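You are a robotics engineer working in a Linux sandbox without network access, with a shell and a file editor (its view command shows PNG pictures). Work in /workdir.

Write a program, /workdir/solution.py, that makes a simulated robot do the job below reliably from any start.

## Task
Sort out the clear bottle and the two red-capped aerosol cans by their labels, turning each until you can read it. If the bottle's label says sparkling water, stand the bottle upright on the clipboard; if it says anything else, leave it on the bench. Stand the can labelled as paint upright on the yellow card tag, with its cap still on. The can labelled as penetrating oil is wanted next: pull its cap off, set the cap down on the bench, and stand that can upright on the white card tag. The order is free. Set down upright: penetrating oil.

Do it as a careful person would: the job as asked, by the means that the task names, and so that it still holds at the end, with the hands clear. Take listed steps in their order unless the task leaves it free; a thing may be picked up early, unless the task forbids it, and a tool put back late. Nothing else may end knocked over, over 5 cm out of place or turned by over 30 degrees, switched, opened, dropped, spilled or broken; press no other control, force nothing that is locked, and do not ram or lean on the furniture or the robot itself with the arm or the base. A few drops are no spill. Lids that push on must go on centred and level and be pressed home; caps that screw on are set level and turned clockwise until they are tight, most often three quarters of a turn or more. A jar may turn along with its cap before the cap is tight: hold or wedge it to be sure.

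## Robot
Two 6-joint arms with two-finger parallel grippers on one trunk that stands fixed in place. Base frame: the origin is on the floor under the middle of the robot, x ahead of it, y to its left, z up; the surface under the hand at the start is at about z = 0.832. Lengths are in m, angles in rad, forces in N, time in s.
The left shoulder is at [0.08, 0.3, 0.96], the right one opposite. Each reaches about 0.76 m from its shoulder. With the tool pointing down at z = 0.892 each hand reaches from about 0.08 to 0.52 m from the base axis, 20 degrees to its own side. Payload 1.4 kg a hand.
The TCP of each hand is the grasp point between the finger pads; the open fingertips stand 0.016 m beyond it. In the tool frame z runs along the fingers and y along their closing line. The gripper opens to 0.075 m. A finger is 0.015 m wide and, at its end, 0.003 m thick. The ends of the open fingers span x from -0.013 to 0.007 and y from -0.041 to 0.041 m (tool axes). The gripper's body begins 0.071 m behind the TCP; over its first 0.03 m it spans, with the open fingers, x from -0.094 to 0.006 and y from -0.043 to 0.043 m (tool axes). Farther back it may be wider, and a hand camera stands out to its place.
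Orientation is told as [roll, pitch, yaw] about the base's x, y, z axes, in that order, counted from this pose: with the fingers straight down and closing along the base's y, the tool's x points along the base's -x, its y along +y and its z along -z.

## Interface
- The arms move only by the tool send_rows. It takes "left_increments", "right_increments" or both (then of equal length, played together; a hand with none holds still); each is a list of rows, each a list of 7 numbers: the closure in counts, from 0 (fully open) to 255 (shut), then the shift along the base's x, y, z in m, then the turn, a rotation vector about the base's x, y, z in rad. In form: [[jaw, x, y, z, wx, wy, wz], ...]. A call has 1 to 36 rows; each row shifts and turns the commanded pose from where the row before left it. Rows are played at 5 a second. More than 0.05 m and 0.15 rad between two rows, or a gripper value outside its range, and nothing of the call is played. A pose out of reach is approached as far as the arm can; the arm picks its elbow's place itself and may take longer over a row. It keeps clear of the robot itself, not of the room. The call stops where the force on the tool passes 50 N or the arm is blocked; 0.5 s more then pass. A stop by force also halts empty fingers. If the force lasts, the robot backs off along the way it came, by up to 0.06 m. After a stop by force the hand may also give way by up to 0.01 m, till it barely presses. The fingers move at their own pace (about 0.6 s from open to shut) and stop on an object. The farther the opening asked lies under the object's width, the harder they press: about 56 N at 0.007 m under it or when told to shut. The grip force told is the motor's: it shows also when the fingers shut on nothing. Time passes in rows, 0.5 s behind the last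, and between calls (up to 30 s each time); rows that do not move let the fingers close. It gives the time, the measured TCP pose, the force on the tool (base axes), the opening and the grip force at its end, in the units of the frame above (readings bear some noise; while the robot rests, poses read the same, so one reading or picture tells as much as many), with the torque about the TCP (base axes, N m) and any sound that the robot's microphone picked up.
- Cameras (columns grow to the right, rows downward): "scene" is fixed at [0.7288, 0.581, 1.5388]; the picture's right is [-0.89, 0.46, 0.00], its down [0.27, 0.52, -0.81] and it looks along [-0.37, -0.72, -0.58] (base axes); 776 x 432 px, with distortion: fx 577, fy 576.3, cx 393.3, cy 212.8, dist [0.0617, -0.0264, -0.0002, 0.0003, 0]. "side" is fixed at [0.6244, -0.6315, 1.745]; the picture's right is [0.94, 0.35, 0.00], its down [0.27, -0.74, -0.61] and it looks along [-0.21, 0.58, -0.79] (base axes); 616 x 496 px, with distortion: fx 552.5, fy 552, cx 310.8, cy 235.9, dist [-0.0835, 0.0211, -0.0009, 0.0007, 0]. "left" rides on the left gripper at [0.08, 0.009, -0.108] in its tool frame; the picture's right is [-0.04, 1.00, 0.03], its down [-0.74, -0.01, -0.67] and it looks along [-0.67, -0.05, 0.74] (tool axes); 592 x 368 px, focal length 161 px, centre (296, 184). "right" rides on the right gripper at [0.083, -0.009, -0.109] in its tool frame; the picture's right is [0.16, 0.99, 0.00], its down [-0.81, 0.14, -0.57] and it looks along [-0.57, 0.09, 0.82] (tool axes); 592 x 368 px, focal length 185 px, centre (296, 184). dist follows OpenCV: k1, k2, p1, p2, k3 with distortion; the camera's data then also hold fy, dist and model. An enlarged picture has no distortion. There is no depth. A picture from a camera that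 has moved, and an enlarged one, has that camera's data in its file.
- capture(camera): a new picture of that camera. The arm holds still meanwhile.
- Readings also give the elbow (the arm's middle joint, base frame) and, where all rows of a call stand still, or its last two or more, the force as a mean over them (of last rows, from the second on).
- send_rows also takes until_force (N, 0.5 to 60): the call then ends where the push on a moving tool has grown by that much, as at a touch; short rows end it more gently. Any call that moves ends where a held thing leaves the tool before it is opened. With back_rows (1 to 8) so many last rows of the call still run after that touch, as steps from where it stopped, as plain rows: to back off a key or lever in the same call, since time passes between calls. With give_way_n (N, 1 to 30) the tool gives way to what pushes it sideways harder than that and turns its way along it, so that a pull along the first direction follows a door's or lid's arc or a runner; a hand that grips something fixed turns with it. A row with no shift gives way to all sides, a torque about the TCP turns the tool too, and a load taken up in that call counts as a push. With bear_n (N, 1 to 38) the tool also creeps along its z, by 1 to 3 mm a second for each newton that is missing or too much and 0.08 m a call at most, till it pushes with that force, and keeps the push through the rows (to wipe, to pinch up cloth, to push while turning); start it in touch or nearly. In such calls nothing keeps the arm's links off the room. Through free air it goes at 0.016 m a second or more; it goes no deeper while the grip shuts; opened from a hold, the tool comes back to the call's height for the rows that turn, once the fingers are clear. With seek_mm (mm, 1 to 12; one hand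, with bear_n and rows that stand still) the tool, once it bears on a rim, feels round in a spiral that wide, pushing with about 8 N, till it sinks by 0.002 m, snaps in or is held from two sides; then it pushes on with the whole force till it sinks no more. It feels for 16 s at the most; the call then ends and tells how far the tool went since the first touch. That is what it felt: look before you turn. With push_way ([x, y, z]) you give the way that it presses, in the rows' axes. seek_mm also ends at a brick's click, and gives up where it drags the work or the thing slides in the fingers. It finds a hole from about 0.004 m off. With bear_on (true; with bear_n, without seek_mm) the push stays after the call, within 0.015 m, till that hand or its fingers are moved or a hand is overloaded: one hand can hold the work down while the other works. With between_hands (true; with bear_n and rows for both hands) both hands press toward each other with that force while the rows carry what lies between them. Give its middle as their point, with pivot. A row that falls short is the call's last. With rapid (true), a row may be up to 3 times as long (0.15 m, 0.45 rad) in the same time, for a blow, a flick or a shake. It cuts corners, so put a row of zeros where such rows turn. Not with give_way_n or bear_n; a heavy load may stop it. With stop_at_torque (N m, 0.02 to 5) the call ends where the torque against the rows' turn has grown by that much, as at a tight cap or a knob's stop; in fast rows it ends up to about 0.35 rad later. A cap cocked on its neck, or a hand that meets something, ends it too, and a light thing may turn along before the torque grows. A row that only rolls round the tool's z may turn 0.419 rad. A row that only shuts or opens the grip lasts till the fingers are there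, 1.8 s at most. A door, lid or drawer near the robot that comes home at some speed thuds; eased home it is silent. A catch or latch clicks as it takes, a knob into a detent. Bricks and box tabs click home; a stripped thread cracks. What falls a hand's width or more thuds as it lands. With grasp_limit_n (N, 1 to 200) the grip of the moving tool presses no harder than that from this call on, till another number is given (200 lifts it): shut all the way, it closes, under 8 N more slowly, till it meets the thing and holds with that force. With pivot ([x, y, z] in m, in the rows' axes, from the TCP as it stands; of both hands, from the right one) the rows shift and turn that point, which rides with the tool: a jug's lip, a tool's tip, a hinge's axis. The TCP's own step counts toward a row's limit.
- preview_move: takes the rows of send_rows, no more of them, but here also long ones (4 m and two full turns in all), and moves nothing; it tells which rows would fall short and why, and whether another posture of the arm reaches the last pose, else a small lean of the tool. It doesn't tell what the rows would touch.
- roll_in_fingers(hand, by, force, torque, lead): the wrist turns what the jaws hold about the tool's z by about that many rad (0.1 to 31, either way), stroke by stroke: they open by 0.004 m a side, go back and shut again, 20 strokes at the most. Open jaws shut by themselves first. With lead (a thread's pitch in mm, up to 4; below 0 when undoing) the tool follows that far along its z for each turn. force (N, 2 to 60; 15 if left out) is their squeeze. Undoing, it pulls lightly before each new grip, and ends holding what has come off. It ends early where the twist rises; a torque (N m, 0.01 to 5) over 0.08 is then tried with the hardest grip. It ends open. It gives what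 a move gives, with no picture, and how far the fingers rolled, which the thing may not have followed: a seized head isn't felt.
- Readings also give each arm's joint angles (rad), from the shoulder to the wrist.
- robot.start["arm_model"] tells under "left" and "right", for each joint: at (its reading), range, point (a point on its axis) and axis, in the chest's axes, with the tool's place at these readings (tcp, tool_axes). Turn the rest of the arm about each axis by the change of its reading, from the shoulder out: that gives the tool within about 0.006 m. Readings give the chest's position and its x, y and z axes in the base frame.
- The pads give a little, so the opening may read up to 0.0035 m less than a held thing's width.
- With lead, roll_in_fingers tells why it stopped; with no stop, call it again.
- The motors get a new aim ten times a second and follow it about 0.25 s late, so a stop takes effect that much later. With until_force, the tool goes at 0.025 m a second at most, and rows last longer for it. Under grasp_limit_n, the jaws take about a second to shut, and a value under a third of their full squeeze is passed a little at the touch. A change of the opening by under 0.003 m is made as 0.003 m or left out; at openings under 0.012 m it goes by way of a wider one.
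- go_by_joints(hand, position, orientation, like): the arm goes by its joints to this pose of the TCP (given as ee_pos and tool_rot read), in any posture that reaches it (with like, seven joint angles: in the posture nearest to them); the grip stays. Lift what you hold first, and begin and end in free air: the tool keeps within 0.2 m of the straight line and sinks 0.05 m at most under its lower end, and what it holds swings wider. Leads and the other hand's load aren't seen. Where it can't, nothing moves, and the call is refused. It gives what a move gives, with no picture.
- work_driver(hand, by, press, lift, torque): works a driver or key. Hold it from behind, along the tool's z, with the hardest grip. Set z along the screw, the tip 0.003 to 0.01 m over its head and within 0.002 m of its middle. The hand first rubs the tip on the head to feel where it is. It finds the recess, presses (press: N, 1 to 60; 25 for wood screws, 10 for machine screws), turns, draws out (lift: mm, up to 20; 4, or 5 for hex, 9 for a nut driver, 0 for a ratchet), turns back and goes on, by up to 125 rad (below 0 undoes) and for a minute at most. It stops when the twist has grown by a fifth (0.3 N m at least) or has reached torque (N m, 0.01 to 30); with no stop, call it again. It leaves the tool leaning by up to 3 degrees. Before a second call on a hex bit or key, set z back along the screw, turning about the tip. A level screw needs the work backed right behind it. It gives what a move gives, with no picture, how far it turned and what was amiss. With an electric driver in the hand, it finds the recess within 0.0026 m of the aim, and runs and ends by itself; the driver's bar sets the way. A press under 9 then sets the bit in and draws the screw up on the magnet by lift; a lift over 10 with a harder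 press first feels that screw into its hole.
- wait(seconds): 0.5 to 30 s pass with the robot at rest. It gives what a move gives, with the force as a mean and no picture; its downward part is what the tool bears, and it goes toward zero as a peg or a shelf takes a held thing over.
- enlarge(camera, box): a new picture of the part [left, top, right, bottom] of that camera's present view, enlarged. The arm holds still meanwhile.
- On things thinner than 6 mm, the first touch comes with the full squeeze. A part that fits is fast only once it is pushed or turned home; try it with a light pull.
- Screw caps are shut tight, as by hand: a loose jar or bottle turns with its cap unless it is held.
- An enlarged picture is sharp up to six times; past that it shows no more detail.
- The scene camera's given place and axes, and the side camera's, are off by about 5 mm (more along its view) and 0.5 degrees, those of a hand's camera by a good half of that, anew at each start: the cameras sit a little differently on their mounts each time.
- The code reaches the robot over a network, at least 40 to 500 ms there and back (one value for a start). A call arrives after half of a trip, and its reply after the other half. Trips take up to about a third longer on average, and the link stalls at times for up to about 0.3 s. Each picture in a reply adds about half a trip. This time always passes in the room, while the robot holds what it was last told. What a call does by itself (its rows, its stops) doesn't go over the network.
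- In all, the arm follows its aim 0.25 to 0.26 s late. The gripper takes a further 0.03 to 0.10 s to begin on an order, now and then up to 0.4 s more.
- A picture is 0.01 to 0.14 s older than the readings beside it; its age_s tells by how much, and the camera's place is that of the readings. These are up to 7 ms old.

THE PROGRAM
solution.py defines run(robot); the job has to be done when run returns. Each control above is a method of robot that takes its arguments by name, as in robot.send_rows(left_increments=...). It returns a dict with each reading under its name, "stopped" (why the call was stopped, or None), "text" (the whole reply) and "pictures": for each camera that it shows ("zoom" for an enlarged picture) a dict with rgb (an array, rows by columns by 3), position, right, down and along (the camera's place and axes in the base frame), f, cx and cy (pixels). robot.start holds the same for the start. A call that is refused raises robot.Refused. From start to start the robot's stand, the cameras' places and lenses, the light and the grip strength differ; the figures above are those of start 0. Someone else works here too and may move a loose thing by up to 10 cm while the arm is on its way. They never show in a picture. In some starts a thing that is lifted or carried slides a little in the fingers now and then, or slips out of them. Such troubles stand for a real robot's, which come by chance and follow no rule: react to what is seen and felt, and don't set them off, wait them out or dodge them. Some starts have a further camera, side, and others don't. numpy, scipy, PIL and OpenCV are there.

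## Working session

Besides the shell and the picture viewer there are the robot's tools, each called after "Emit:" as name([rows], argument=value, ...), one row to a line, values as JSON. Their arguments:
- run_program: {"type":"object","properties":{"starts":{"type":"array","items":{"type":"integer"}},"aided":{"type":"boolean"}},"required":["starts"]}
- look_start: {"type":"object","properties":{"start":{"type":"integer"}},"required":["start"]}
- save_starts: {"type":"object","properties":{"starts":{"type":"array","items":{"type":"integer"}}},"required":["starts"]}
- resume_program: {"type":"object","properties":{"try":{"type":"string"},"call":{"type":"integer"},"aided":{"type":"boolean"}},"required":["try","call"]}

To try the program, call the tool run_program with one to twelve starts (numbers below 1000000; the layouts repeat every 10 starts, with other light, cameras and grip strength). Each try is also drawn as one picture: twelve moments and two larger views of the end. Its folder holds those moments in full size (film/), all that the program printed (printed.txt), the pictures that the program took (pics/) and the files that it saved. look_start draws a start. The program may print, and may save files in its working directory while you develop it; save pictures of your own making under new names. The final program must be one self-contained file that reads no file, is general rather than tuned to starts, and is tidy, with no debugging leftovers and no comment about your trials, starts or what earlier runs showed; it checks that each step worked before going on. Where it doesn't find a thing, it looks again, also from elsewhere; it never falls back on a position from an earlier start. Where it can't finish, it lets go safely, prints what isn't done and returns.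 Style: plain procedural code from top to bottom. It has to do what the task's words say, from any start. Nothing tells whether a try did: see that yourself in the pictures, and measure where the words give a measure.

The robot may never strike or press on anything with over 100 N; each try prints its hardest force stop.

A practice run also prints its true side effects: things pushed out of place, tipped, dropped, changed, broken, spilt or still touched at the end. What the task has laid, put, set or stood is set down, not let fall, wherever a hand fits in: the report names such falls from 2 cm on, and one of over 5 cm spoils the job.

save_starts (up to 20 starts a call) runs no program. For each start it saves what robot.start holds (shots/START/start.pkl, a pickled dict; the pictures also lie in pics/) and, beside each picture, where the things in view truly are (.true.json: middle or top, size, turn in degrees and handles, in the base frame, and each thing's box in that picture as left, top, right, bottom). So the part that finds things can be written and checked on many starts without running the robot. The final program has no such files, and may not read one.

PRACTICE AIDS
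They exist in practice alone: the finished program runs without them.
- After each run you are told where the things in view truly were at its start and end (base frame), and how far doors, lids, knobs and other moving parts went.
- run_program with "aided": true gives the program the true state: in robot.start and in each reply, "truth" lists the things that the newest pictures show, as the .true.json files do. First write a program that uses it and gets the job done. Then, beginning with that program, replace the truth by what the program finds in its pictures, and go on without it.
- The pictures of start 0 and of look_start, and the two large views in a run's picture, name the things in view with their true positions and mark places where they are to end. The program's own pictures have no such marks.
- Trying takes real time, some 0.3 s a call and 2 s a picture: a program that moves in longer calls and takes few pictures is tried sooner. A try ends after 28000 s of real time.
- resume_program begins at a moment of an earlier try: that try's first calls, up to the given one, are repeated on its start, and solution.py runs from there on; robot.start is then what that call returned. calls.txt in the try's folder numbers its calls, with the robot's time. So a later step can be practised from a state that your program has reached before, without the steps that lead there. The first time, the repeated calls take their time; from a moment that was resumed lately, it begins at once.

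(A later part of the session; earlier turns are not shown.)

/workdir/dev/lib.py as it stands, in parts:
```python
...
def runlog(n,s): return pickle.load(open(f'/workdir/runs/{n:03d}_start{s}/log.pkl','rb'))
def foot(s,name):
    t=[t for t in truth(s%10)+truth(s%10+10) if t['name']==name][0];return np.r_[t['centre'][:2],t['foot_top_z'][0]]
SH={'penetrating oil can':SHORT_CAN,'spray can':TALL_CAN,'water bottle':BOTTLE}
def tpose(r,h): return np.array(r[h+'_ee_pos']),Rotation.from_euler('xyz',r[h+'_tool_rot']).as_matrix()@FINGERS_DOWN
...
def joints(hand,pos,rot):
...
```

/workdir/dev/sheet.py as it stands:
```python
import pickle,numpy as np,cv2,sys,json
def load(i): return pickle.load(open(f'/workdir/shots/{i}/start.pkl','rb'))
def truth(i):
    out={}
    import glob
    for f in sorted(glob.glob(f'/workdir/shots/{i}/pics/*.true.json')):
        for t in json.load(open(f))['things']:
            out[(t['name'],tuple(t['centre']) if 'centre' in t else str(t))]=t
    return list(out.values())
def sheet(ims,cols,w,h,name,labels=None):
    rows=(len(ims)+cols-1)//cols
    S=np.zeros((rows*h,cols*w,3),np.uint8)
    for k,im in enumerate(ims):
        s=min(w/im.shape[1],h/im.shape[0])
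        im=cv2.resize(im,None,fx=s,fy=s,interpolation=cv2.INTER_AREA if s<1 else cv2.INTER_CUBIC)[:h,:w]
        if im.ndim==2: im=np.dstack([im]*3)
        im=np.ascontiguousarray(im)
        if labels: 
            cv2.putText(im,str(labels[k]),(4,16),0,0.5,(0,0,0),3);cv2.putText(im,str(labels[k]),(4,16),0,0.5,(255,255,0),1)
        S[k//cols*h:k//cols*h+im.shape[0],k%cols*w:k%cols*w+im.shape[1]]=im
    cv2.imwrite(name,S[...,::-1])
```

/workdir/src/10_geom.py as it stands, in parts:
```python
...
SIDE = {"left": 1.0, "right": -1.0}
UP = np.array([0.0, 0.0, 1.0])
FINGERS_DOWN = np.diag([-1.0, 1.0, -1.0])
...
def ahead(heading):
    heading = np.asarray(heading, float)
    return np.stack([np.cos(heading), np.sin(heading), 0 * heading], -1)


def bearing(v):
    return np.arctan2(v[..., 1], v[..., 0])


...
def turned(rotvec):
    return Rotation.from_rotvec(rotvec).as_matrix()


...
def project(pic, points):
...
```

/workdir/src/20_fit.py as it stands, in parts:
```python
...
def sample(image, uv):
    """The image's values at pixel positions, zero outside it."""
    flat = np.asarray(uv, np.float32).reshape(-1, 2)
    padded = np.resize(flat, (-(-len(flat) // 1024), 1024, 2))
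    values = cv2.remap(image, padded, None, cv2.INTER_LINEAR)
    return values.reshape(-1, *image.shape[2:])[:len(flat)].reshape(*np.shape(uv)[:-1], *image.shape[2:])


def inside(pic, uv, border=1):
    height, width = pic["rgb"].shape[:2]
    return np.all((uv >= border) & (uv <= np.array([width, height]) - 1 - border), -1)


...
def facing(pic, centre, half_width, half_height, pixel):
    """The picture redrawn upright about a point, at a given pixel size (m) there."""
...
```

```bash
cd /workdir && cat > dev/t4.py <<'E'
from lib import *
np.set_printoptions(precision=2,suppress=True,linewidth=200)
def jac_inv(h,p,R):
    M=[]
    for k in range(6):
        d=np.zeros(6);d[k]=1e-4
        M.append((joints(h,p+d[:3],turned(d[3:])@R)-joints(h,p-d[:3],turned(-d[3:])@R))/2e-4)
    return np.array(M).T
L=runlog(5,22)
rows=[]
for h,x0,last in(('left',0.303,96),('right',0.397,70)):
    p=np.array([x0,SIDE[h]*.3,0.886]);R=FINGERS_DOWN
    for e in L:
        if e['name']!='send_rows' or h+'_increments' not in e['args'] or e['n']>last: continue
        for r in np.array(e['args'][h+'_increments']): p=p+r[1:4];R=turned(r[4:])@R
        r=e['reply'];pm,Rm=tpose(r,h);J=np.linalg.inv(jac_inv(h,pm,Rm))
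        tau=J.T@np.r_[r[h+'_contact_force'],r[h+'_ft_torque']]
        dq=joints(h,p,R)-joints(h,pm,Rm)
        rows.append((dq,tau))
        print(e['n'],h[0],'dp',np.round((p-pm)*1e3),'dq',np.degrees(dq),'tau',tau)
dq,tau=map(np.array,zip(*rows))
for k in range(6):
    a,b=np.polyfit(dq[:,k],-tau[:,k],1);print(k,a,b,np.std(-tau[:,k]-a*dq[:,k]-b))
E
cd dev && python3 t4.py; python3 -c "
from lib import *
np.set_printoptions(precision=4)
for i in (2,12): s=load(i);print(s['left_ee_pos'],s['right_ee_pos'],s['left_tool_rot'])
print(load(2)['arm_model']['left'])"
```

```text
1 l dp [-2. -1.  5.] dq [-0.01 -0.97 -0.2   0.66 -0.29 -0.3 ] tau [-0.06  0.55  0.74 -0.05 -0.07 -0.02]
2 l dp [-3. -2.  0.] dq [-1.04 -0.74  0.24  0.09  0.46 -0.92] tau [-0.06 -0.32 -0.95 -0.4  -0.05 -0.02]
7 l dp [-2. -2. -2.] dq [-0.16 -0.14  0.28  0.17 -0.26 -0.4 ] tau [0.47 0.5  1.79 1.11 0.17 0.08]
8 l dp [-4. -1. -6.] dq [-0.28 -0.01  0.96 -0.29  0.03 -0.43] tau [-0.35 -0.56 -0.72 -0.33 -0.12 -0.03]
10 l dp [-1. -1.  0.] dq [-0.01 -0.23  0.12  0.18 -0.3  -0.9 ] tau [ 0.05 -0.2   1.    0.36  0.04  0.06]
12 l dp [-1. -2. -1.] dq [ 0.02 -0.11 -0.07  0.54 -0.46 -0.68] tau [-0.3  -0.36  0.79  0.26 -0.1   0.04]
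14 l dp [-1. -2. -3.] dq [-0.07  0.07 -0.36  1.26 -0.34 -0.49] tau [-0.24 -0.49  0.53  0.11 -0.1   0.06]
16 l dp [-1. -2. -3.] dq [-0.06  0.07 -0.24  1.13 -0.35 -0.51] tau [ 0.06 -0.43  0.43  0.13 -0.03 -0.11]
19 l dp [-3. -2.  8.] dq [-0.33 -1.61 -0.11  1.62  0.08 -0.42] tau [0.51 1.08 0.51 0.24 0.16 0.05]
20 l dp [-1. -3. 19.] dq [-0.4  -2.08 -0.06 -0.2   0.22 -0.34] tau [0.36 1.49 0.54 0.23 0.12 0.05]
21 l dp [ 3. -4. 29.] dq [-0.48 -2.36 -0.14 -2.07  0.38 -0.24] tau [ 0.2   1.61  0.48  0.35  0.06 -0.01]
24 l dp [ 6. -8. 37.] dq [-0.35 -1.2  -1.34 -3.3  -0.37 -0.03] tau [0.41 2.09 1.56 0.65 0.11 0.01]
25 l dp [ 7. -8. 46.] dq [-0.28 -1.64 -1.12 -4.66 -0.41 -0.17] tau [-0.04  2.69  4.64  2.4  -0.05 -0.05]
26 l dp [ 7. -9. 53.] dq [-0.33 -1.95 -0.98 -5.66 -0.31 -0.21] tau [-0.24  2.04  0.28  0.06 -0.   -0.01]
29 l dp [ 6. -7. 49.] dq [-0.23 -1.94 -0.37 -6.05 -0.36 -0.24] tau [ 0.39  1.51  1.07  0.52  0.14 -0.  ]
30 l dp [ 5. -7. 45.] dq [-0.21 -1.92 -0.08 -5.77 -0.33 -0.24] tau [0.   1.68 1.23 0.56 0.01 0.02]
31 l dp [ 4. -7. 42.] dq [-0.28 -1.83 -0.02 -5.23 -0.22 -0.24] tau [-0.11  1.31  0.52  0.25 -0.01 -0.04]
32 l dp [ 4. -6. 38.] dq [-0.27 -1.57 -0.07 -4.91 -0.19 -0.26] tau [0.77 1.53 0.98 0.48 0.21 0.03]
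33 l dp [ 4. -6. 34.] dq [-0.23 -1.44  0.15 -4.79 -0.29 -0.24] tau [ 0.12  0.32  0.12  0.08  0.05 -0.02]
34 l dp [ 3. -6. 30.] dq [-0.21 -1.22  0.1  -4.34 -0.32 -0.24] tau [-0.04  0.69  0.14  0.1   0.01 -0.03]
35 l dp [ 3. -5. 27.] dq [-0.23 -0.96  0.07 -4.02 -0.15 -0.25] tau [ 0.25  0.56  0.66  0.39  0.09 -0.03]
36 l dp [ 2. -5. 22.] dq [-0.21 -0.82  0.16 -3.55 -0.18 -0.25] tau [-0.22  0.39  0.56  0.38 -0.05  0.  ]
37 l dp [ 1. -4. 18.] dq [-0.22 -0.7   0.48 -3.59 -0.24 -0.22] tau [0.14 0.19 0.21 0.14 0.05 0.  ]
38 l dp [ 1. -4. 14.] dq [-0.22 -0.42  0.56 -3.46 -0.13 -0.23] tau [ 0.36 -0.58  0.05  0.1   0.12 -0.  ]
39 l dp [-0. -3. 10.] dq [-0.25 -0.43  0.76 -2.71 -0.07 -0.25] tau [ 0.21 -0.51 -0.19  0.01  0.07  0.01]
40 l dp [-1. -3.  6.] dq [-0.23 -0.29  0.88 -2.33 -0.21 -0.25] tau [ 0.52 -1.15 -0.09  0.05  0.15  0.  ]
41 l dp [-2. -3.  1.] dq [-0.23 -0.09  0.84 -1.78 -0.17 -0.24] tau [ 0.4  -0.45 -0.35 -0.04  0.08  0.02]
43 l dp [-3. -2. -3.] dq [-0.18 -0.12  0.89 -0.81 -0.07 -0.36] tau [-0.22 -0.58  0.11  0.07 -0.06 -0.02]
44 l dp [-5. -0.  7.] dq [-0.13 -1.45  1.24 -0.54 -0.22 -0.34] tau [-0.09  0.76 -1.03 -0.21 -0.01 -0.01]
45 l dp [-6. -1. 12.] dq [-0.23 -1.4  -0.19  0.84 -0.12 -0.35] tau [-0.09  1.54  1.51  0.71 -0.03  0.01]
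46 l dp [-4.  0.  3.] dq [ 0.12 -0.16 -0.84  1.1  -0.19 -0.09] tau [-0.35  0.16  0.08 -0.18 -0.32 -0.15]
79 l dp [-4.  2.  0.] dq [ 0.78 -0.79  0.18  0.72 -0.85 -0.25] tau [ 0.16 -1.   -1.88 -0.92  0.02 -0.04]
80 l dp [-6.  1. -1.] dq [ 0.74 -1.72  0.83  1.35 -0.94 -0.28] tau [-0.22 -0.94 -1.09 -0.58 -0.09  0.  ]
82 l dp [-2.  2.  2.] dq [ 0.87 -1.34 -0.4   2.48 -1.28  0.13] tau [-0.34 -0.27  0.8   0.18 -0.12 -0.  ]
84 l dp [-3.  1.  1.] dq [ 0.55 -1.19 -0.24  2.25 -0.89  0.28] tau [ 0.06 -0.18  1.35  0.41 -0.03 -0.05]
86 l dp [-2.  1.  2.] dq [ 0.34 -0.93 -0.43  2.11 -0.53  0.3 ] tau [ 0.26  0.03  1.12  0.37  0.05 -0.03]
88 l dp [-2.  2.  2.] dq [ 0.43 -1.02 -0.2   1.84 -0.36  0.15] tau [ 0.24 -0.48  0.69  0.08  0.06  0.02]
90 l dp [ 4.  2. 27.] dq [ 0.26 -2.78 -0.75 -0.22 -0.1  -0.1 ] tau [0.37 3.12 1.76 0.91 0.13 0.09]
91 l dp [12.  1. 51.] dq [ 0.18 -3.41 -1.39 -3.9  -0.41 -0.24] tau [ 0.01  3.3   3.37  1.71  0.02 -0.01]
92 l dp [13.  2. 60.] dq [ 0.22 -3.35 -1.78 -5.28 -0.34 -0.27] tau [ 0.01  4.16  4.27  2.18 -0.    0.03]
93 l dp [ 6. -5. 47.] dq [-0.19 -3.   -1.37 -3.98 -0.5  -0.05] tau [0.66 1.33 1.41 0.76 0.26 0.03]
94 l dp [ 7. -5. 44.] dq [-0.3  -2.77 -1.24 -4.07  0.09  0.18] tau [ 0.72  2.9   2.49  1.27  0.39 -0.01]
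95 l dp [ 9. -5. 43.] dq [-0.12 -2.19 -1.21 -4.71 -0.21  0.17] tau [ 0.11  0.9   1.08  0.55  0.03 -0.03]
96 l dp [ 8. -4. 40.] dq [-0.   -2.18 -0.44 -5.55 -0.38  0.19] tau [ 0.31  0.88  1.13  0.6   0.13 -0.04]
4 r dp [-1.  1.  6.] dq [-0.12 -0.7  -0.58  0.76  0.35  0.34] tau [0.04 0.88 1.47 0.63 0.02 0.03]
5 r dp [-3. -0. -2.] dq [-0.48  0.   -0.11  1.01  0.55  0.03] tau [-0.33 -0.26 -0.76 -0.47 -0.28 -0.13]
48 r dp [-0.  4.  5.] dq [ 0.24  0.46 -1.23  0.52  0.41  0.22] tau [ 0.13 -0.13 -0.17  0.01 -0.01  0.1 ]
49 r dp [-2.  0. -4.] dq [-0.23  0.22  0.1   0.4   1.04  0.07] tau [ 0.13 -1.42 -0.95 -0.55  0.02  0.08]
51 r dp [0. 2. 2.] dq [-0.01 -0.1  -0.34  0.19  0.37  0.08] tau [-0.14 -0.57  0.6   0.14 -0.07  0.02]
53 r dp [-0.  1. -2.] dq [ 0.09  0.19 -0.53  1.16  0.01 -0.02] tau [-0.4  -0.45  0.5   0.08 -0.12 -0.02]
55 r dp [-0.  3. -3.] dq [ 0.23  0.35 -0.89  1.65  0.01  0.35] tau [ 0.13 -0.43  1.21  0.35 -0.02  0.07]
57 r dp [ 0.  2. -2.] dq [ 0.2   0.22 -0.91  1.75 -0.28  0.48] tau [0.19 0.12 0.82 0.25 0.06 0.04]
60 r dp [ 5.  6. 27.] dq [ 0.16 -1.73 -1.59 -0.28 -0.06  0.59] tau [-0.39  2.4   2.    0.97 -0.1  -0.06]
61 r dp [10. 10. 51.] dq [ 0.11 -2.57 -2.16 -3.27  0.27  0.7 ] tau [-0.01  3.05  2.3   1.18  0.03  0.02]
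62 r dp [ 8.  8. 56.] dq [-0.   -2.83 -1.82 -4.52  0.54  0.71] tau [-0.22  1.88  1.45  0.85 -0.09 -0.05]
65 r dp [ 9. -0. 47.] dq [-0.54 -2.39 -1.57 -3.79  0.93  0.64] tau [ 0.02  2.09  1.4   0.77  0.04 -0.02]
66 r dp [ 8.  1. 39.] dq [-0.33 -1.73 -1.25 -3.77  0.65  0.73] tau [ 0.39  1.08 -0.    0.14  0.12  0.02]
67 r dp [ 9. -0. 34.] dq [-0.34 -1.32 -1.02 -3.81  0.48  0.6 ] tau [-0.09 -0.41 -0.49 -0.23 -0.03 -0.04]
70 r dp [10.  1. 37.] dq [-0.28 -1.42 -0.82 -4.9   0.48  0.6 ] tau [0.44 0.3  0.5  0.26 0.13 0.  ]
0 9.742576930878625 -0.07174466529219056 0.2822707534462663
1 58.55648578837353 0.5466692318650136 0.7220142878727295
2 54.54375640371052 -0.3895309818488357 0.9073144834654
3 5.117225322963676 -0.20094974358084577 0.5430262882979757
4 -0.3571172442027834 -0.021317978610389407 0.11528665838222826
5 0.5874511063694239 0.002112355653659648 0.04741217372869813
[0.3063, 0.2983, 0.8857] [0.3978, -0.301, 0.8849] [-0.004, -0.005, -0.01]
[0.3065, 0.2982, 0.8862] [0.3981, -0.301, 0.8853] [-0.005, -0.005, -0.01]
{'at': [0.00541, 0.13579, 0.0, 2.06315, 0.93777, 1.56661, -0.00506], 'range': [[-2.58309, 3.01942], [-1.53589, 2.05949], [0.0, 0.0], [0.03491, 3.05433], [-1.53589, 1.53589], [0.03491, 3.10669], [-2.05949, 2.05949]], 'point': [[0.06, 0.3, -0.0409], [0.08, 0.2999, 0.0], [0.08, 0.2999, 0.0], [0.1158, 0.2997, 0.2616], [0.3492, 0.2984, 0.1661], [0.3891, 0.2982, 0.0923], [0.3498, 0.2983, 0.0568]], 'axis': [[0.0, 0.0, -1.0], [0.0053, 1.0, 0.0], [0.0, 0.0, 0.0], [0.0053, 1.0, 0.0], [0.0053, 1.0, 0.0], [1.0, -0.0053, 0.0049], [-0.0048, 0.0042, 1.0]], 'slides': [False, False, False, False, False, False, False], 'tcp': [0.3064, 0.2982, -0.0744], 'tool_axes': [[-0.9999, 0.0103, -0.0049], [0.0103, 0.9999, -0.0042], [0.0048, -0.0042, -1.0]]}
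```

```bash
cd /workdir
cd dev && cat > t5.py <<'E'
from lib import *
A=pickle.load(open('fx.pkl','rb'));B=pickle.load(open('fits.pkl','rb'))
print(len(A),len(B),[type(x) for x in A[0]])
def unroll(pic,shape,fit,px=0.0004):
    R=turned(np.cross(UP,fit['axis']));front=bearing((pic['position']-fit['foot'])@R);r=shape['radius']
    ang=front+np.arange(-1.3,1.3,px/r);z=np.arange(0.135,0.04,-px)
    P=fit['foot']+(r*ahead(ang)[None]+z[:,None,None]*UP)@R.T
    return sample(pic['rgb'],project(pic,P)),front
ims=[];lab=[]
for n,p,f in A:
    im,fr=unroll(p,SH[n],f);ims.append(im);lab.append('%d'%np.degrees(fr))
sheet(ims,8,200,230,'../view/a.png',lab)
from PIL import ImageFont,features
import PIL
print(PIL.__version__,features.check('freetype2'),ImageFont.load_default(40).getname(),cv2.__version__,hasattr(cv2,'FontFace'))
E
python3 t5.py
```

```text
30 18 [<class 'str'>, <class 'dict'>, <class 'dict'>]
12.3.0 True ('Aileron', 'Regular') 4.12.0 False
```

View /workdir/view/a.png

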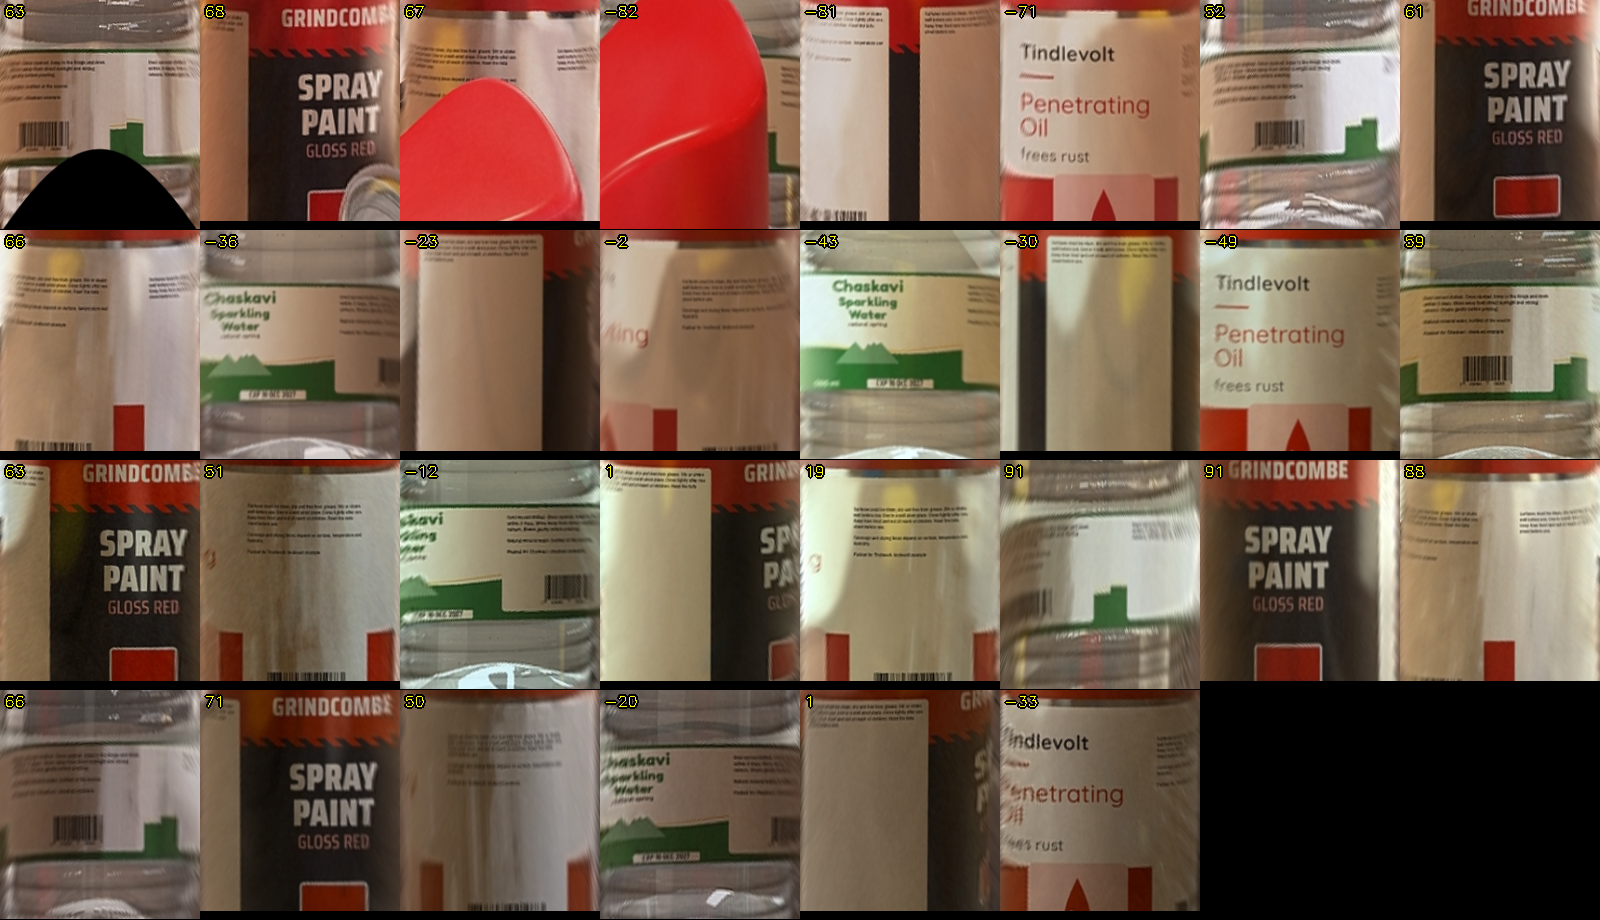

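```bash
cd /workdir/dev && cat > t6.py <<'E'
from lib import *
ims=[];lab=[]
for i in range(20):
    s=load(i);pic=s['pictures']['scene'];z=s['right_ee_pos'][2]-0.053
    y,x=np.meshgrid(np.arange(0.45,-0.55,-0.0025),np.arange(0.85,0.25,-0.0025))
    ims.append(sample(pic['rgb'],project(pic,np.stack([x,y,0*x+z],-1))));lab.append(i)
sheet(ims,4,400,240,'../view/a.png',lab)
E
python3 t6.py
```

```text
(no output)
```

View /workdir/view/a.png

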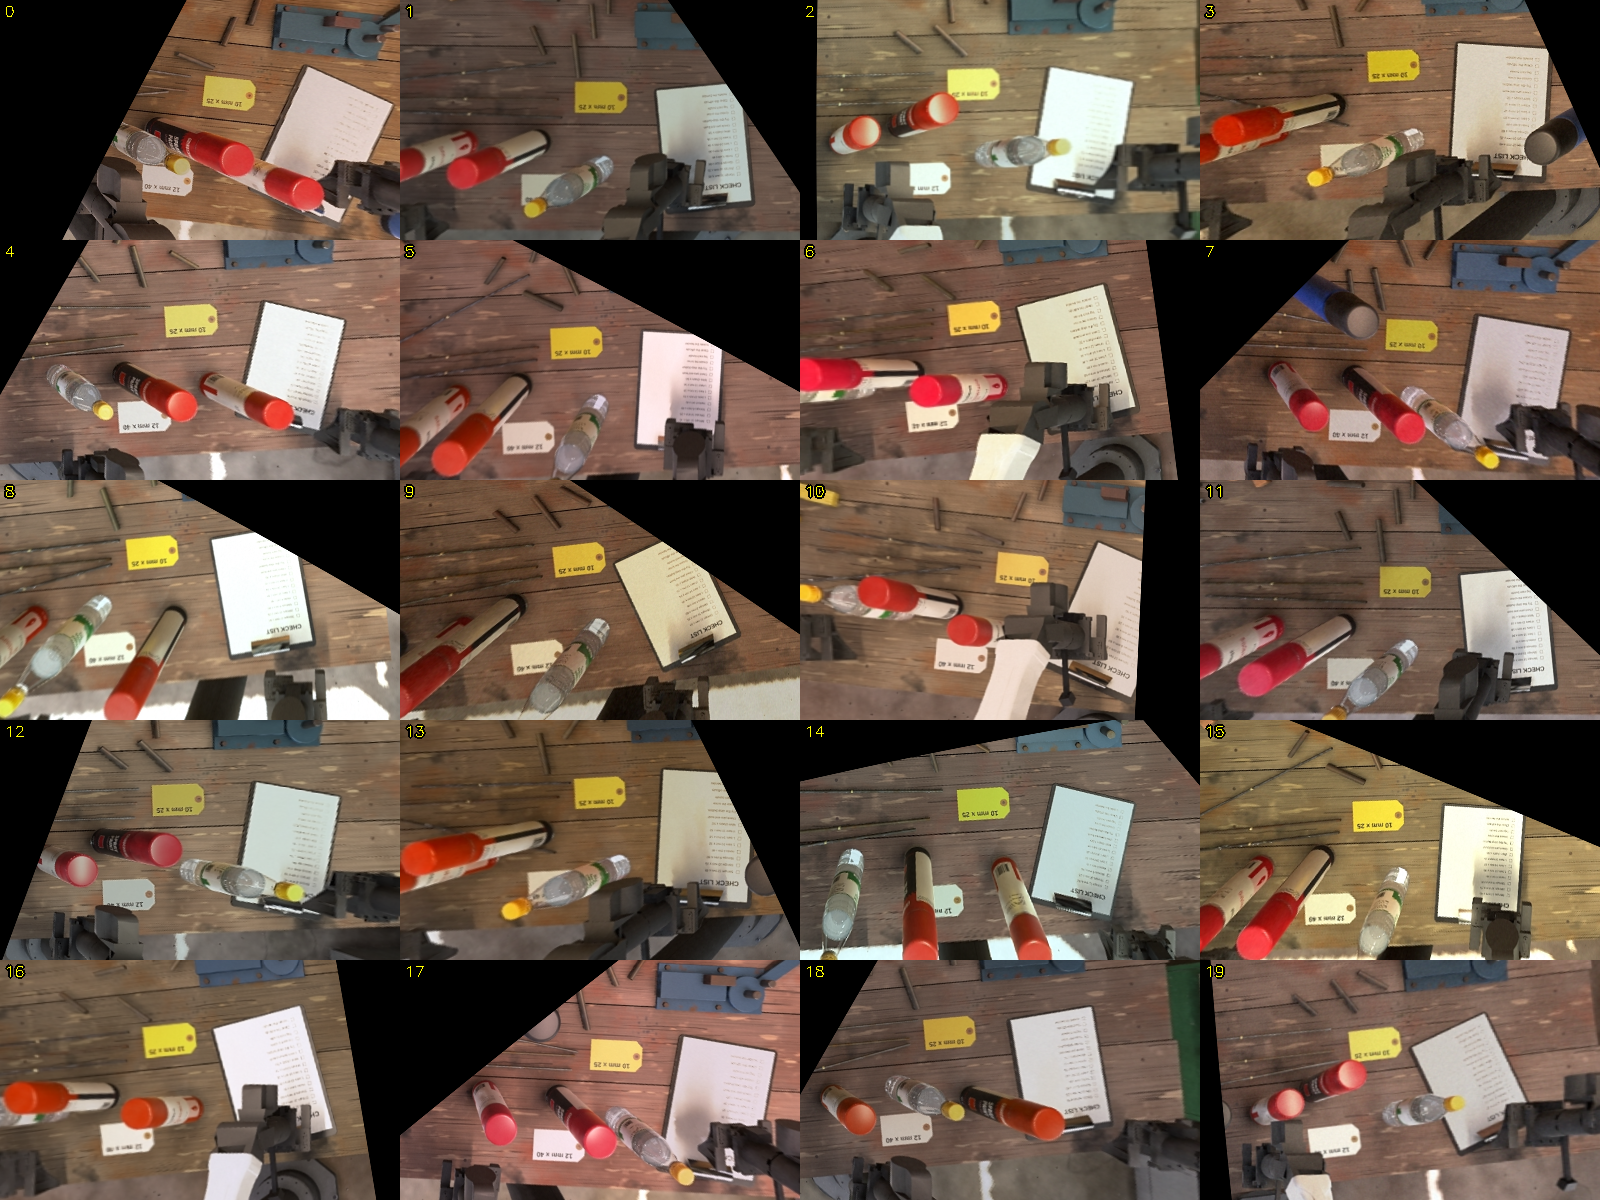

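```bash
cd /workdir/dev && cat > /tmp/a.py <<'E'
import sys; sys.path.insert(0,'/workdir/dev')
from lib import *
for i in range(10):
    T={(t['name'],round(t['centre'][0],2),round(t['centre'][1],2)):t for t in truth(i)+truth(i+10) if 'centre' in t and 'foot_top_z' in t}
    s=[]
    for (n,x,y),t in sorted(T.items()):
        h=t['foot_top_z'][1]-t['foot_top_z'][0]
        if n in('bundle tag','clipboard') or (h>0.02 and n!='lid' and x<0.85 and abs(y)<0.75): s.append('%s(%.2f,%.2f,h%.2f)'%(n[:7],x,y,h)+(str(t['size'][:2]) if n=='clipboard' else ''))
    print(i,' '.join(s))
E
python3 /tmp/a.py
cat > /tmp/b.py <<'E'
import sys; sys.path.insert(0,'/workdir/dev')
from lib import *
ims=[]
for i,c in((2,'scene'),(12,'scene'),(15,'scene'),(19,'scene'),(18,'scene'),(5,'side')):
    s=load(i);pic=s['pictures'][c]
    for t in [t for t in truth(i) if t['name']=='bundle tag']:
        a=np.radians(t['yaw']);u,v=np.meshgrid(np.arange(-.09,.09,.0005),np.arange(-.06,.06,.0005))
        im=sample(pic['rgb'],project(pic,np.array(t['centre'])+u[...,None]*ahead(a)+v[...,None]*ahead(a-np.pi/2))).copy();ims.append(im)
for i in (7,17,3,10,0,5,6,9):
  for c in('scene','side'):
    s=load(i);pic=s['pictures'][c];f=foot(i,'vacuum flask')
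    v=facing(pic,f+0.13*UP,0.08,0.17,0.0014)
    if v['valid'].mean()>0.7 and len(ims)<16: ims.append(np.uint8(v['rgb']))
sheet(ims,4,360,240,'/workdir/view/a.png')
E
python3 /tmp/b.py
```

```text
0 bundle (0.40,0.04,h0.00) bundle (0.62,-0.12,h0.00) clipboa(0.48,-0.34,h0.02)[0.247, 0.346] flask c(0.30,-0.53,h0.07) penetra(0.45,-0.10,h0.16) spray c(0.52,0.06,h0.18) vacuum (0.30,-0.53,h0.25) water b(0.52,0.18,h0.21)
1 bundle (0.37,0.06,h0.00) bundle (0.60,-0.07,h0.00) clipboa(0.48,-0.33,h0.02)[0.224, 0.314] penetra(0.49,0.26,h0.16) spray c(0.49,0.08,h0.18) water b(0.43,-0.07,h0.21)
2 bundle (0.42,0.13,h0.00) bundle (0.65,0.01,h0.00) clipboa(0.53,-0.26,h0.02)[0.225, 0.315] penetra(0.51,0.34,h0.16) spray c(0.55,0.19,h0.18) water b(0.47,-0.02,h0.21)
3 bundle (0.44,0.08,h0.00) bundle (0.68,-0.04,h0.00) clipboa(0.56,-0.31,h0.02)[0.246, 0.345] penetra(0.52,0.25,h0.16) spray c(0.57,0.11,h0.18) vacuum (0.56,-0.56,h0.25) water b(0.49,-0.09,h0.21)
4 bundle (0.42,0.11,h0.00) bundle (0.66,-0.00,h0.00) clipboa(0.54,-0.24,h0.02)[0.212, 0.297] penetra(0.50,-0.05,h0.16) spray c(0.53,0.16,h0.18) water b(0.52,0.32,h0.21)
5 bundle (0.37,0.12,h0.00) bundle (0.60,0.00,h0.00) clipboa(0.48,-0.26,h0.02)[0.213, 0.299] penetra(0.47,0.29,h0.16) spray c(0.50,0.14,h0.18) vacuum (0.44,0.51,h0.25) water b(0.44,-0.05,h0.21)
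6 bundle (0.41,0.12,h0.00) bundle (0.65,0.02,h0.00) clipboa(0.55,-0.24,h0.02)[0.239, 0.335] flask c(0.32,0.59,h0.07) penetra(0.48,-0.04,h0.16) spray c(0.51,0.17,h0.18) vacuum (0.32,0.59,h0.25) water b(0.48,0.29,h0.21)
7 bundle (0.39,0.06,h0.00) bundle (0.61,-0.08,h0.00) clipboa(0.47,-0.33,h0.02)[0.246, 0.346] penetra(0.51,0.24,h0.16) spray c(0.50,0.06,h0.18) water b(0.45,-0.08,h0.21)
8 bundle (0.43,0.18,h0.00) bundle (0.67,0.07,h0.00) clipboa(0.57,-0.20,h0.02)[0.222, 0.311] penetra(0.51,0.36,h0.16) spray c(0.51,0.02,h0.18) water b(0.53,0.20,h0.21)
9 bundle (0.41,0.10,h0.00) bundle (0.65,0.00,h0.00) clipboa(0.55,-0.24,h0.02)[0.218, 0.306] flask c(0.44,0.46,h0.07) penetra(0.48,0.28,h0.16) spray c(0.54,0.16,h0.18) vacuum (0.44,0.46,h0.25) water b(0.47,-0.05,h0.21)Traceback (most recent call last):
  File "/tmp/b.py", line 11, in <module>
    s=load(i);pic=s['pictures'][c];f=foot(i,'vacuum flask')
                                     ~~~~^^^^^^^^^^^^^^^^^^
  File "/workdir/dev/lib.py", line 7, in foot
    t=[t for t in truth(s%10)+truth(s%10+10) if t['name']==name][0];return np.r_[t['centre'][:2],t['foot_top_z'][0]]
      ~~~~~~~~~~~~~~~~~~~~~~~~~~~~~~~~~~~~~~~~~~~~~~~~~~~~~~~~~~^^^
IndexError: list index out of range
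```

View /workdir/view/a.png

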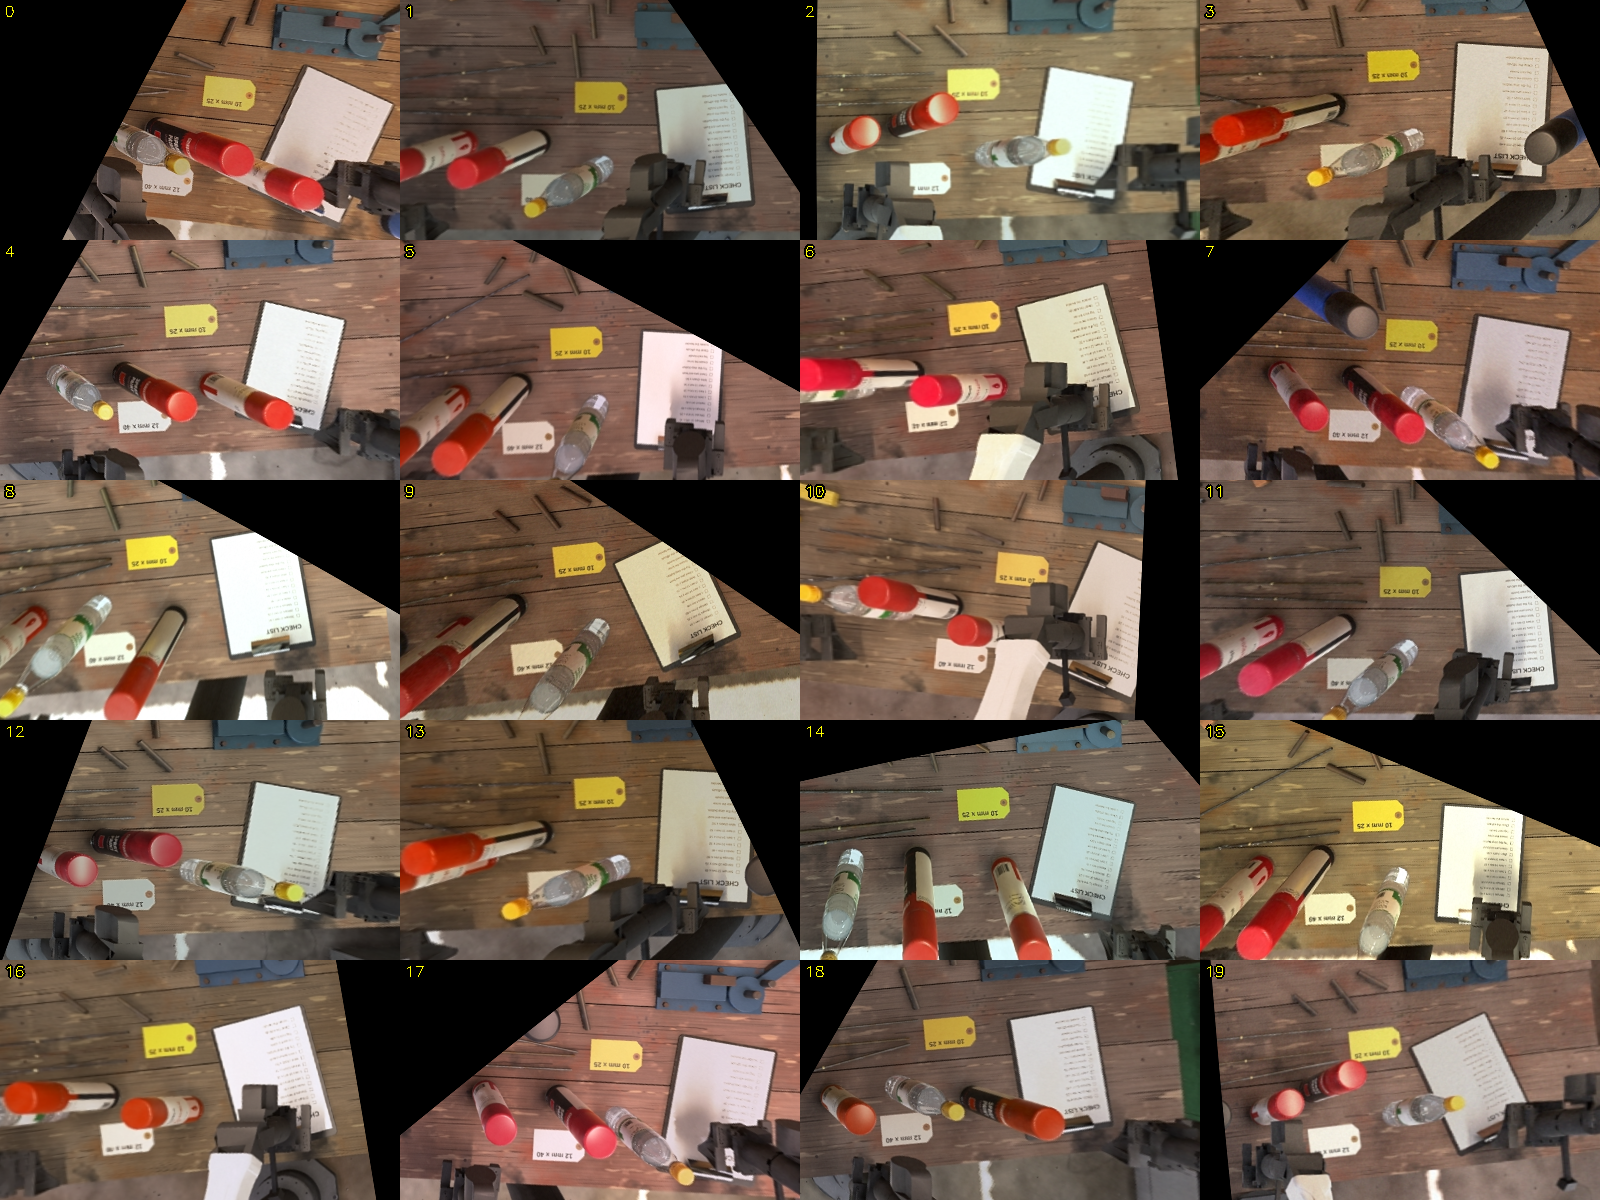

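```bash
cd /workdir/dev && sed -i 's/(7,17,3,10,0,5,6,9)/(3,10,0,5,6,9,19,15)/' /tmp/b.py && python3 /tmp/b.py
```

```text
(no output)
```

View /workdir/view/a.png

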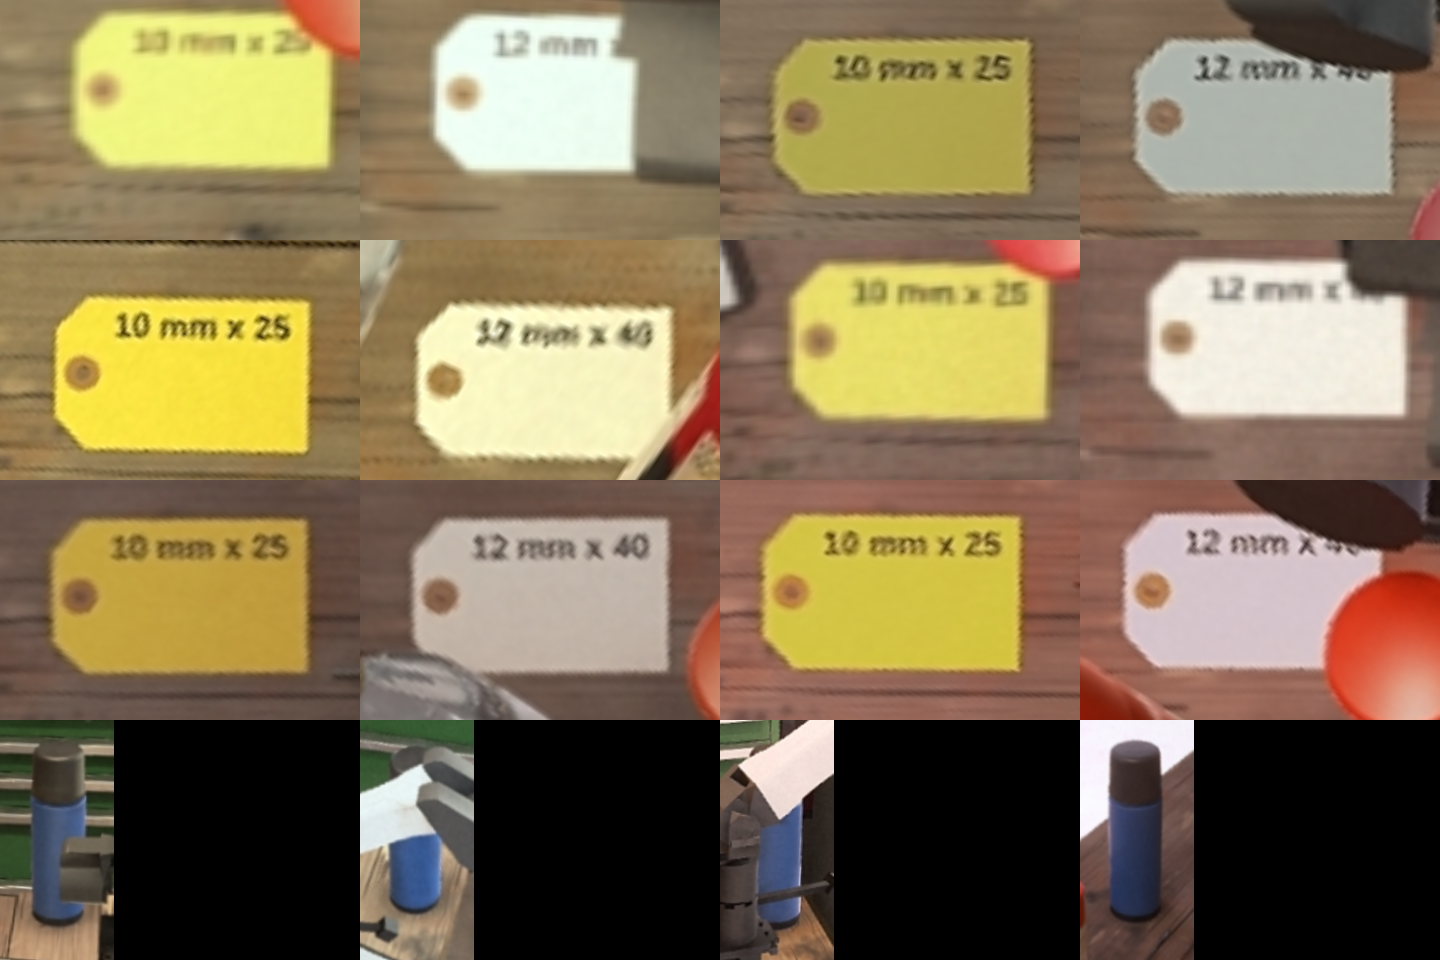

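```bash
cd /workdir/dev && cat > /tmp/a.py <<'E'
import sys; sys.path.insert(0,'/workdir/dev')
from lib import *
np.set_printoptions(precision=2)
D={'w':[],'y':[],'c':[],'b':[]}
for i in range(20):
  for c in('scene','side'):
    s=load(i);pic=s['pictures'][c];z=s['right_ee_pos'][2]-0.053
    y,x=np.meshgrid(np.arange(0.5,-0.5,-0.004),np.arange(0.85,0.38,-0.004));uv=project(pic,np.stack([x,y,0*x+z],-1))
    px=sample(pic['rgb'],uv)[inside(pic,uv)]+4.;m=np.median(px,0)
    T=truth(i%10)+truth(i%10+10);tags=sorted([t['centre'] for t in T if t['name']=='bundle tag'])
    for k,p in(('w',tags[0]),('y',tags[-1]),('c',[t['centre'] for t in T if t['name']=='clipboard'][0])):
        u,v=np.meshgrid(np.arange(-.02,.02,.002),np.arange(-.04,.04,.002))
        q=sample(pic['rgb'],project(pic,np.array(p)+np.stack([u,v,0*u],-1))).reshape(-1,3)+4.
        L=np.log(q/m);med=np.median(L,0)
        if np.mean(np.abs(L-med).max(1)<0.1)>0.6: D[k].append(np.r_[med,med[1]-med[2],med[1]-med[0]])
    y,x=np.meshgrid(np.arange(0.4,-0.1,-0.004),np.arange(0.8,0.74,-0.004));uv=project(pic,np.stack([x,y,0*x+z],-1))
    L=np.log((sample(pic['rgb'],uv)[inside(pic,uv)]+4.)/m)
    if len(L)>100: D['b'].append(np.percentile(np.c_[L,L[:,1]-L[:,2],L[:,1]-L[:,0]],95,axis=0))
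for k,v in D.items(): print(k,len(v),np.min(v,0),np.median(v,0),np.max(v,0))
E
python3 /tmp/a.py
```

```text
w 32 [ 0.28  0.51  0.66 -0.28  0.11] [ 0.51  0.75  0.89 -0.15  0.24] [ 0.75  0.99  1.08 -0.03  0.33]
y 39 [ 0.27  0.43 -0.34  0.27 -0.01] [ 0.53  0.7  -0.02  0.66  0.18] [0.75 0.86 0.32 1.15 0.31]
c 29 [ 0.27  0.5   0.68 -0.31  0.18] [ 0.53  0.78  0.94 -0.16  0.24] [ 0.73  0.95  1.17 -0.02  0.33]
b 40 [ 0.    0.02 -0.04  0.01  0.04] [0.12 0.14 0.15 0.07 0.07] [0.32 0.36 0.46 0.45 0.65]
```

```bash
cd /workdir/dev && cat > /tmp/a.py <<'E'
import sys; sys.path.insert(0,'/workdir/dev')
from lib import *
L=runlog(5,22);ims=[];lab=[]
for e in L:
    if e['n'] in(50,56,58,64,144,145):
        p=dict(e['cam'],rgb=cv2.imread('/workdir/runs/005_start22/pics/'+e['file'])[...,::-1].copy());print(p['rgb'].shape,p['f'])
        f=np.array([0.475,-0.023,0.841]) if e['n']<100 else np.array([0.445,0.129,0.842])
        v=facing(p,f+0.11*UP,0.07 if e['n']<100 else 0.1,0.15,0.0005);im=np.uint8(np.clip(v['rgb'],0,255))
        if e['n']==50:
            for z in np.arange(0,0.22,0.02):
                u=project(v,f+z*UP+0.04*v['right']);cv2.putText(im,'-%d'%round(z*1e3),(int(u[0]),int(u[1])+4),0,0.4,(0,255,0))
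        ims.append(im);lab.append(e['n'])
sheet(ims,6,280,600,'/workdir/view/a.png',lab)
E
python3 /tmp/a.py
```

```text
[ WARN:0@0.185] global loadsave.cpp:275 findDecoder imread_('/workdir/runs/005_start22/pics/015_zoom.png'): can't open/read file: check file path/integrity
Traceback (most recent call last):
  File "/tmp/a.py", line 6, in <module>
    p=dict(e['cam'],rgb=cv2.imread('/workdir/runs/005_start22/pics/'+e['file'])[...,::-1].copy());print(p['rgb'].shape,p['f'])
                        ~~~~~~~~~~~~~~~~~~~~~~~~~~~~~~~~~~~~~~~~~~~~~~~~~~~~~~~^^^^^^^^^^
TypeError: 'NoneType' object is not subscriptable
```

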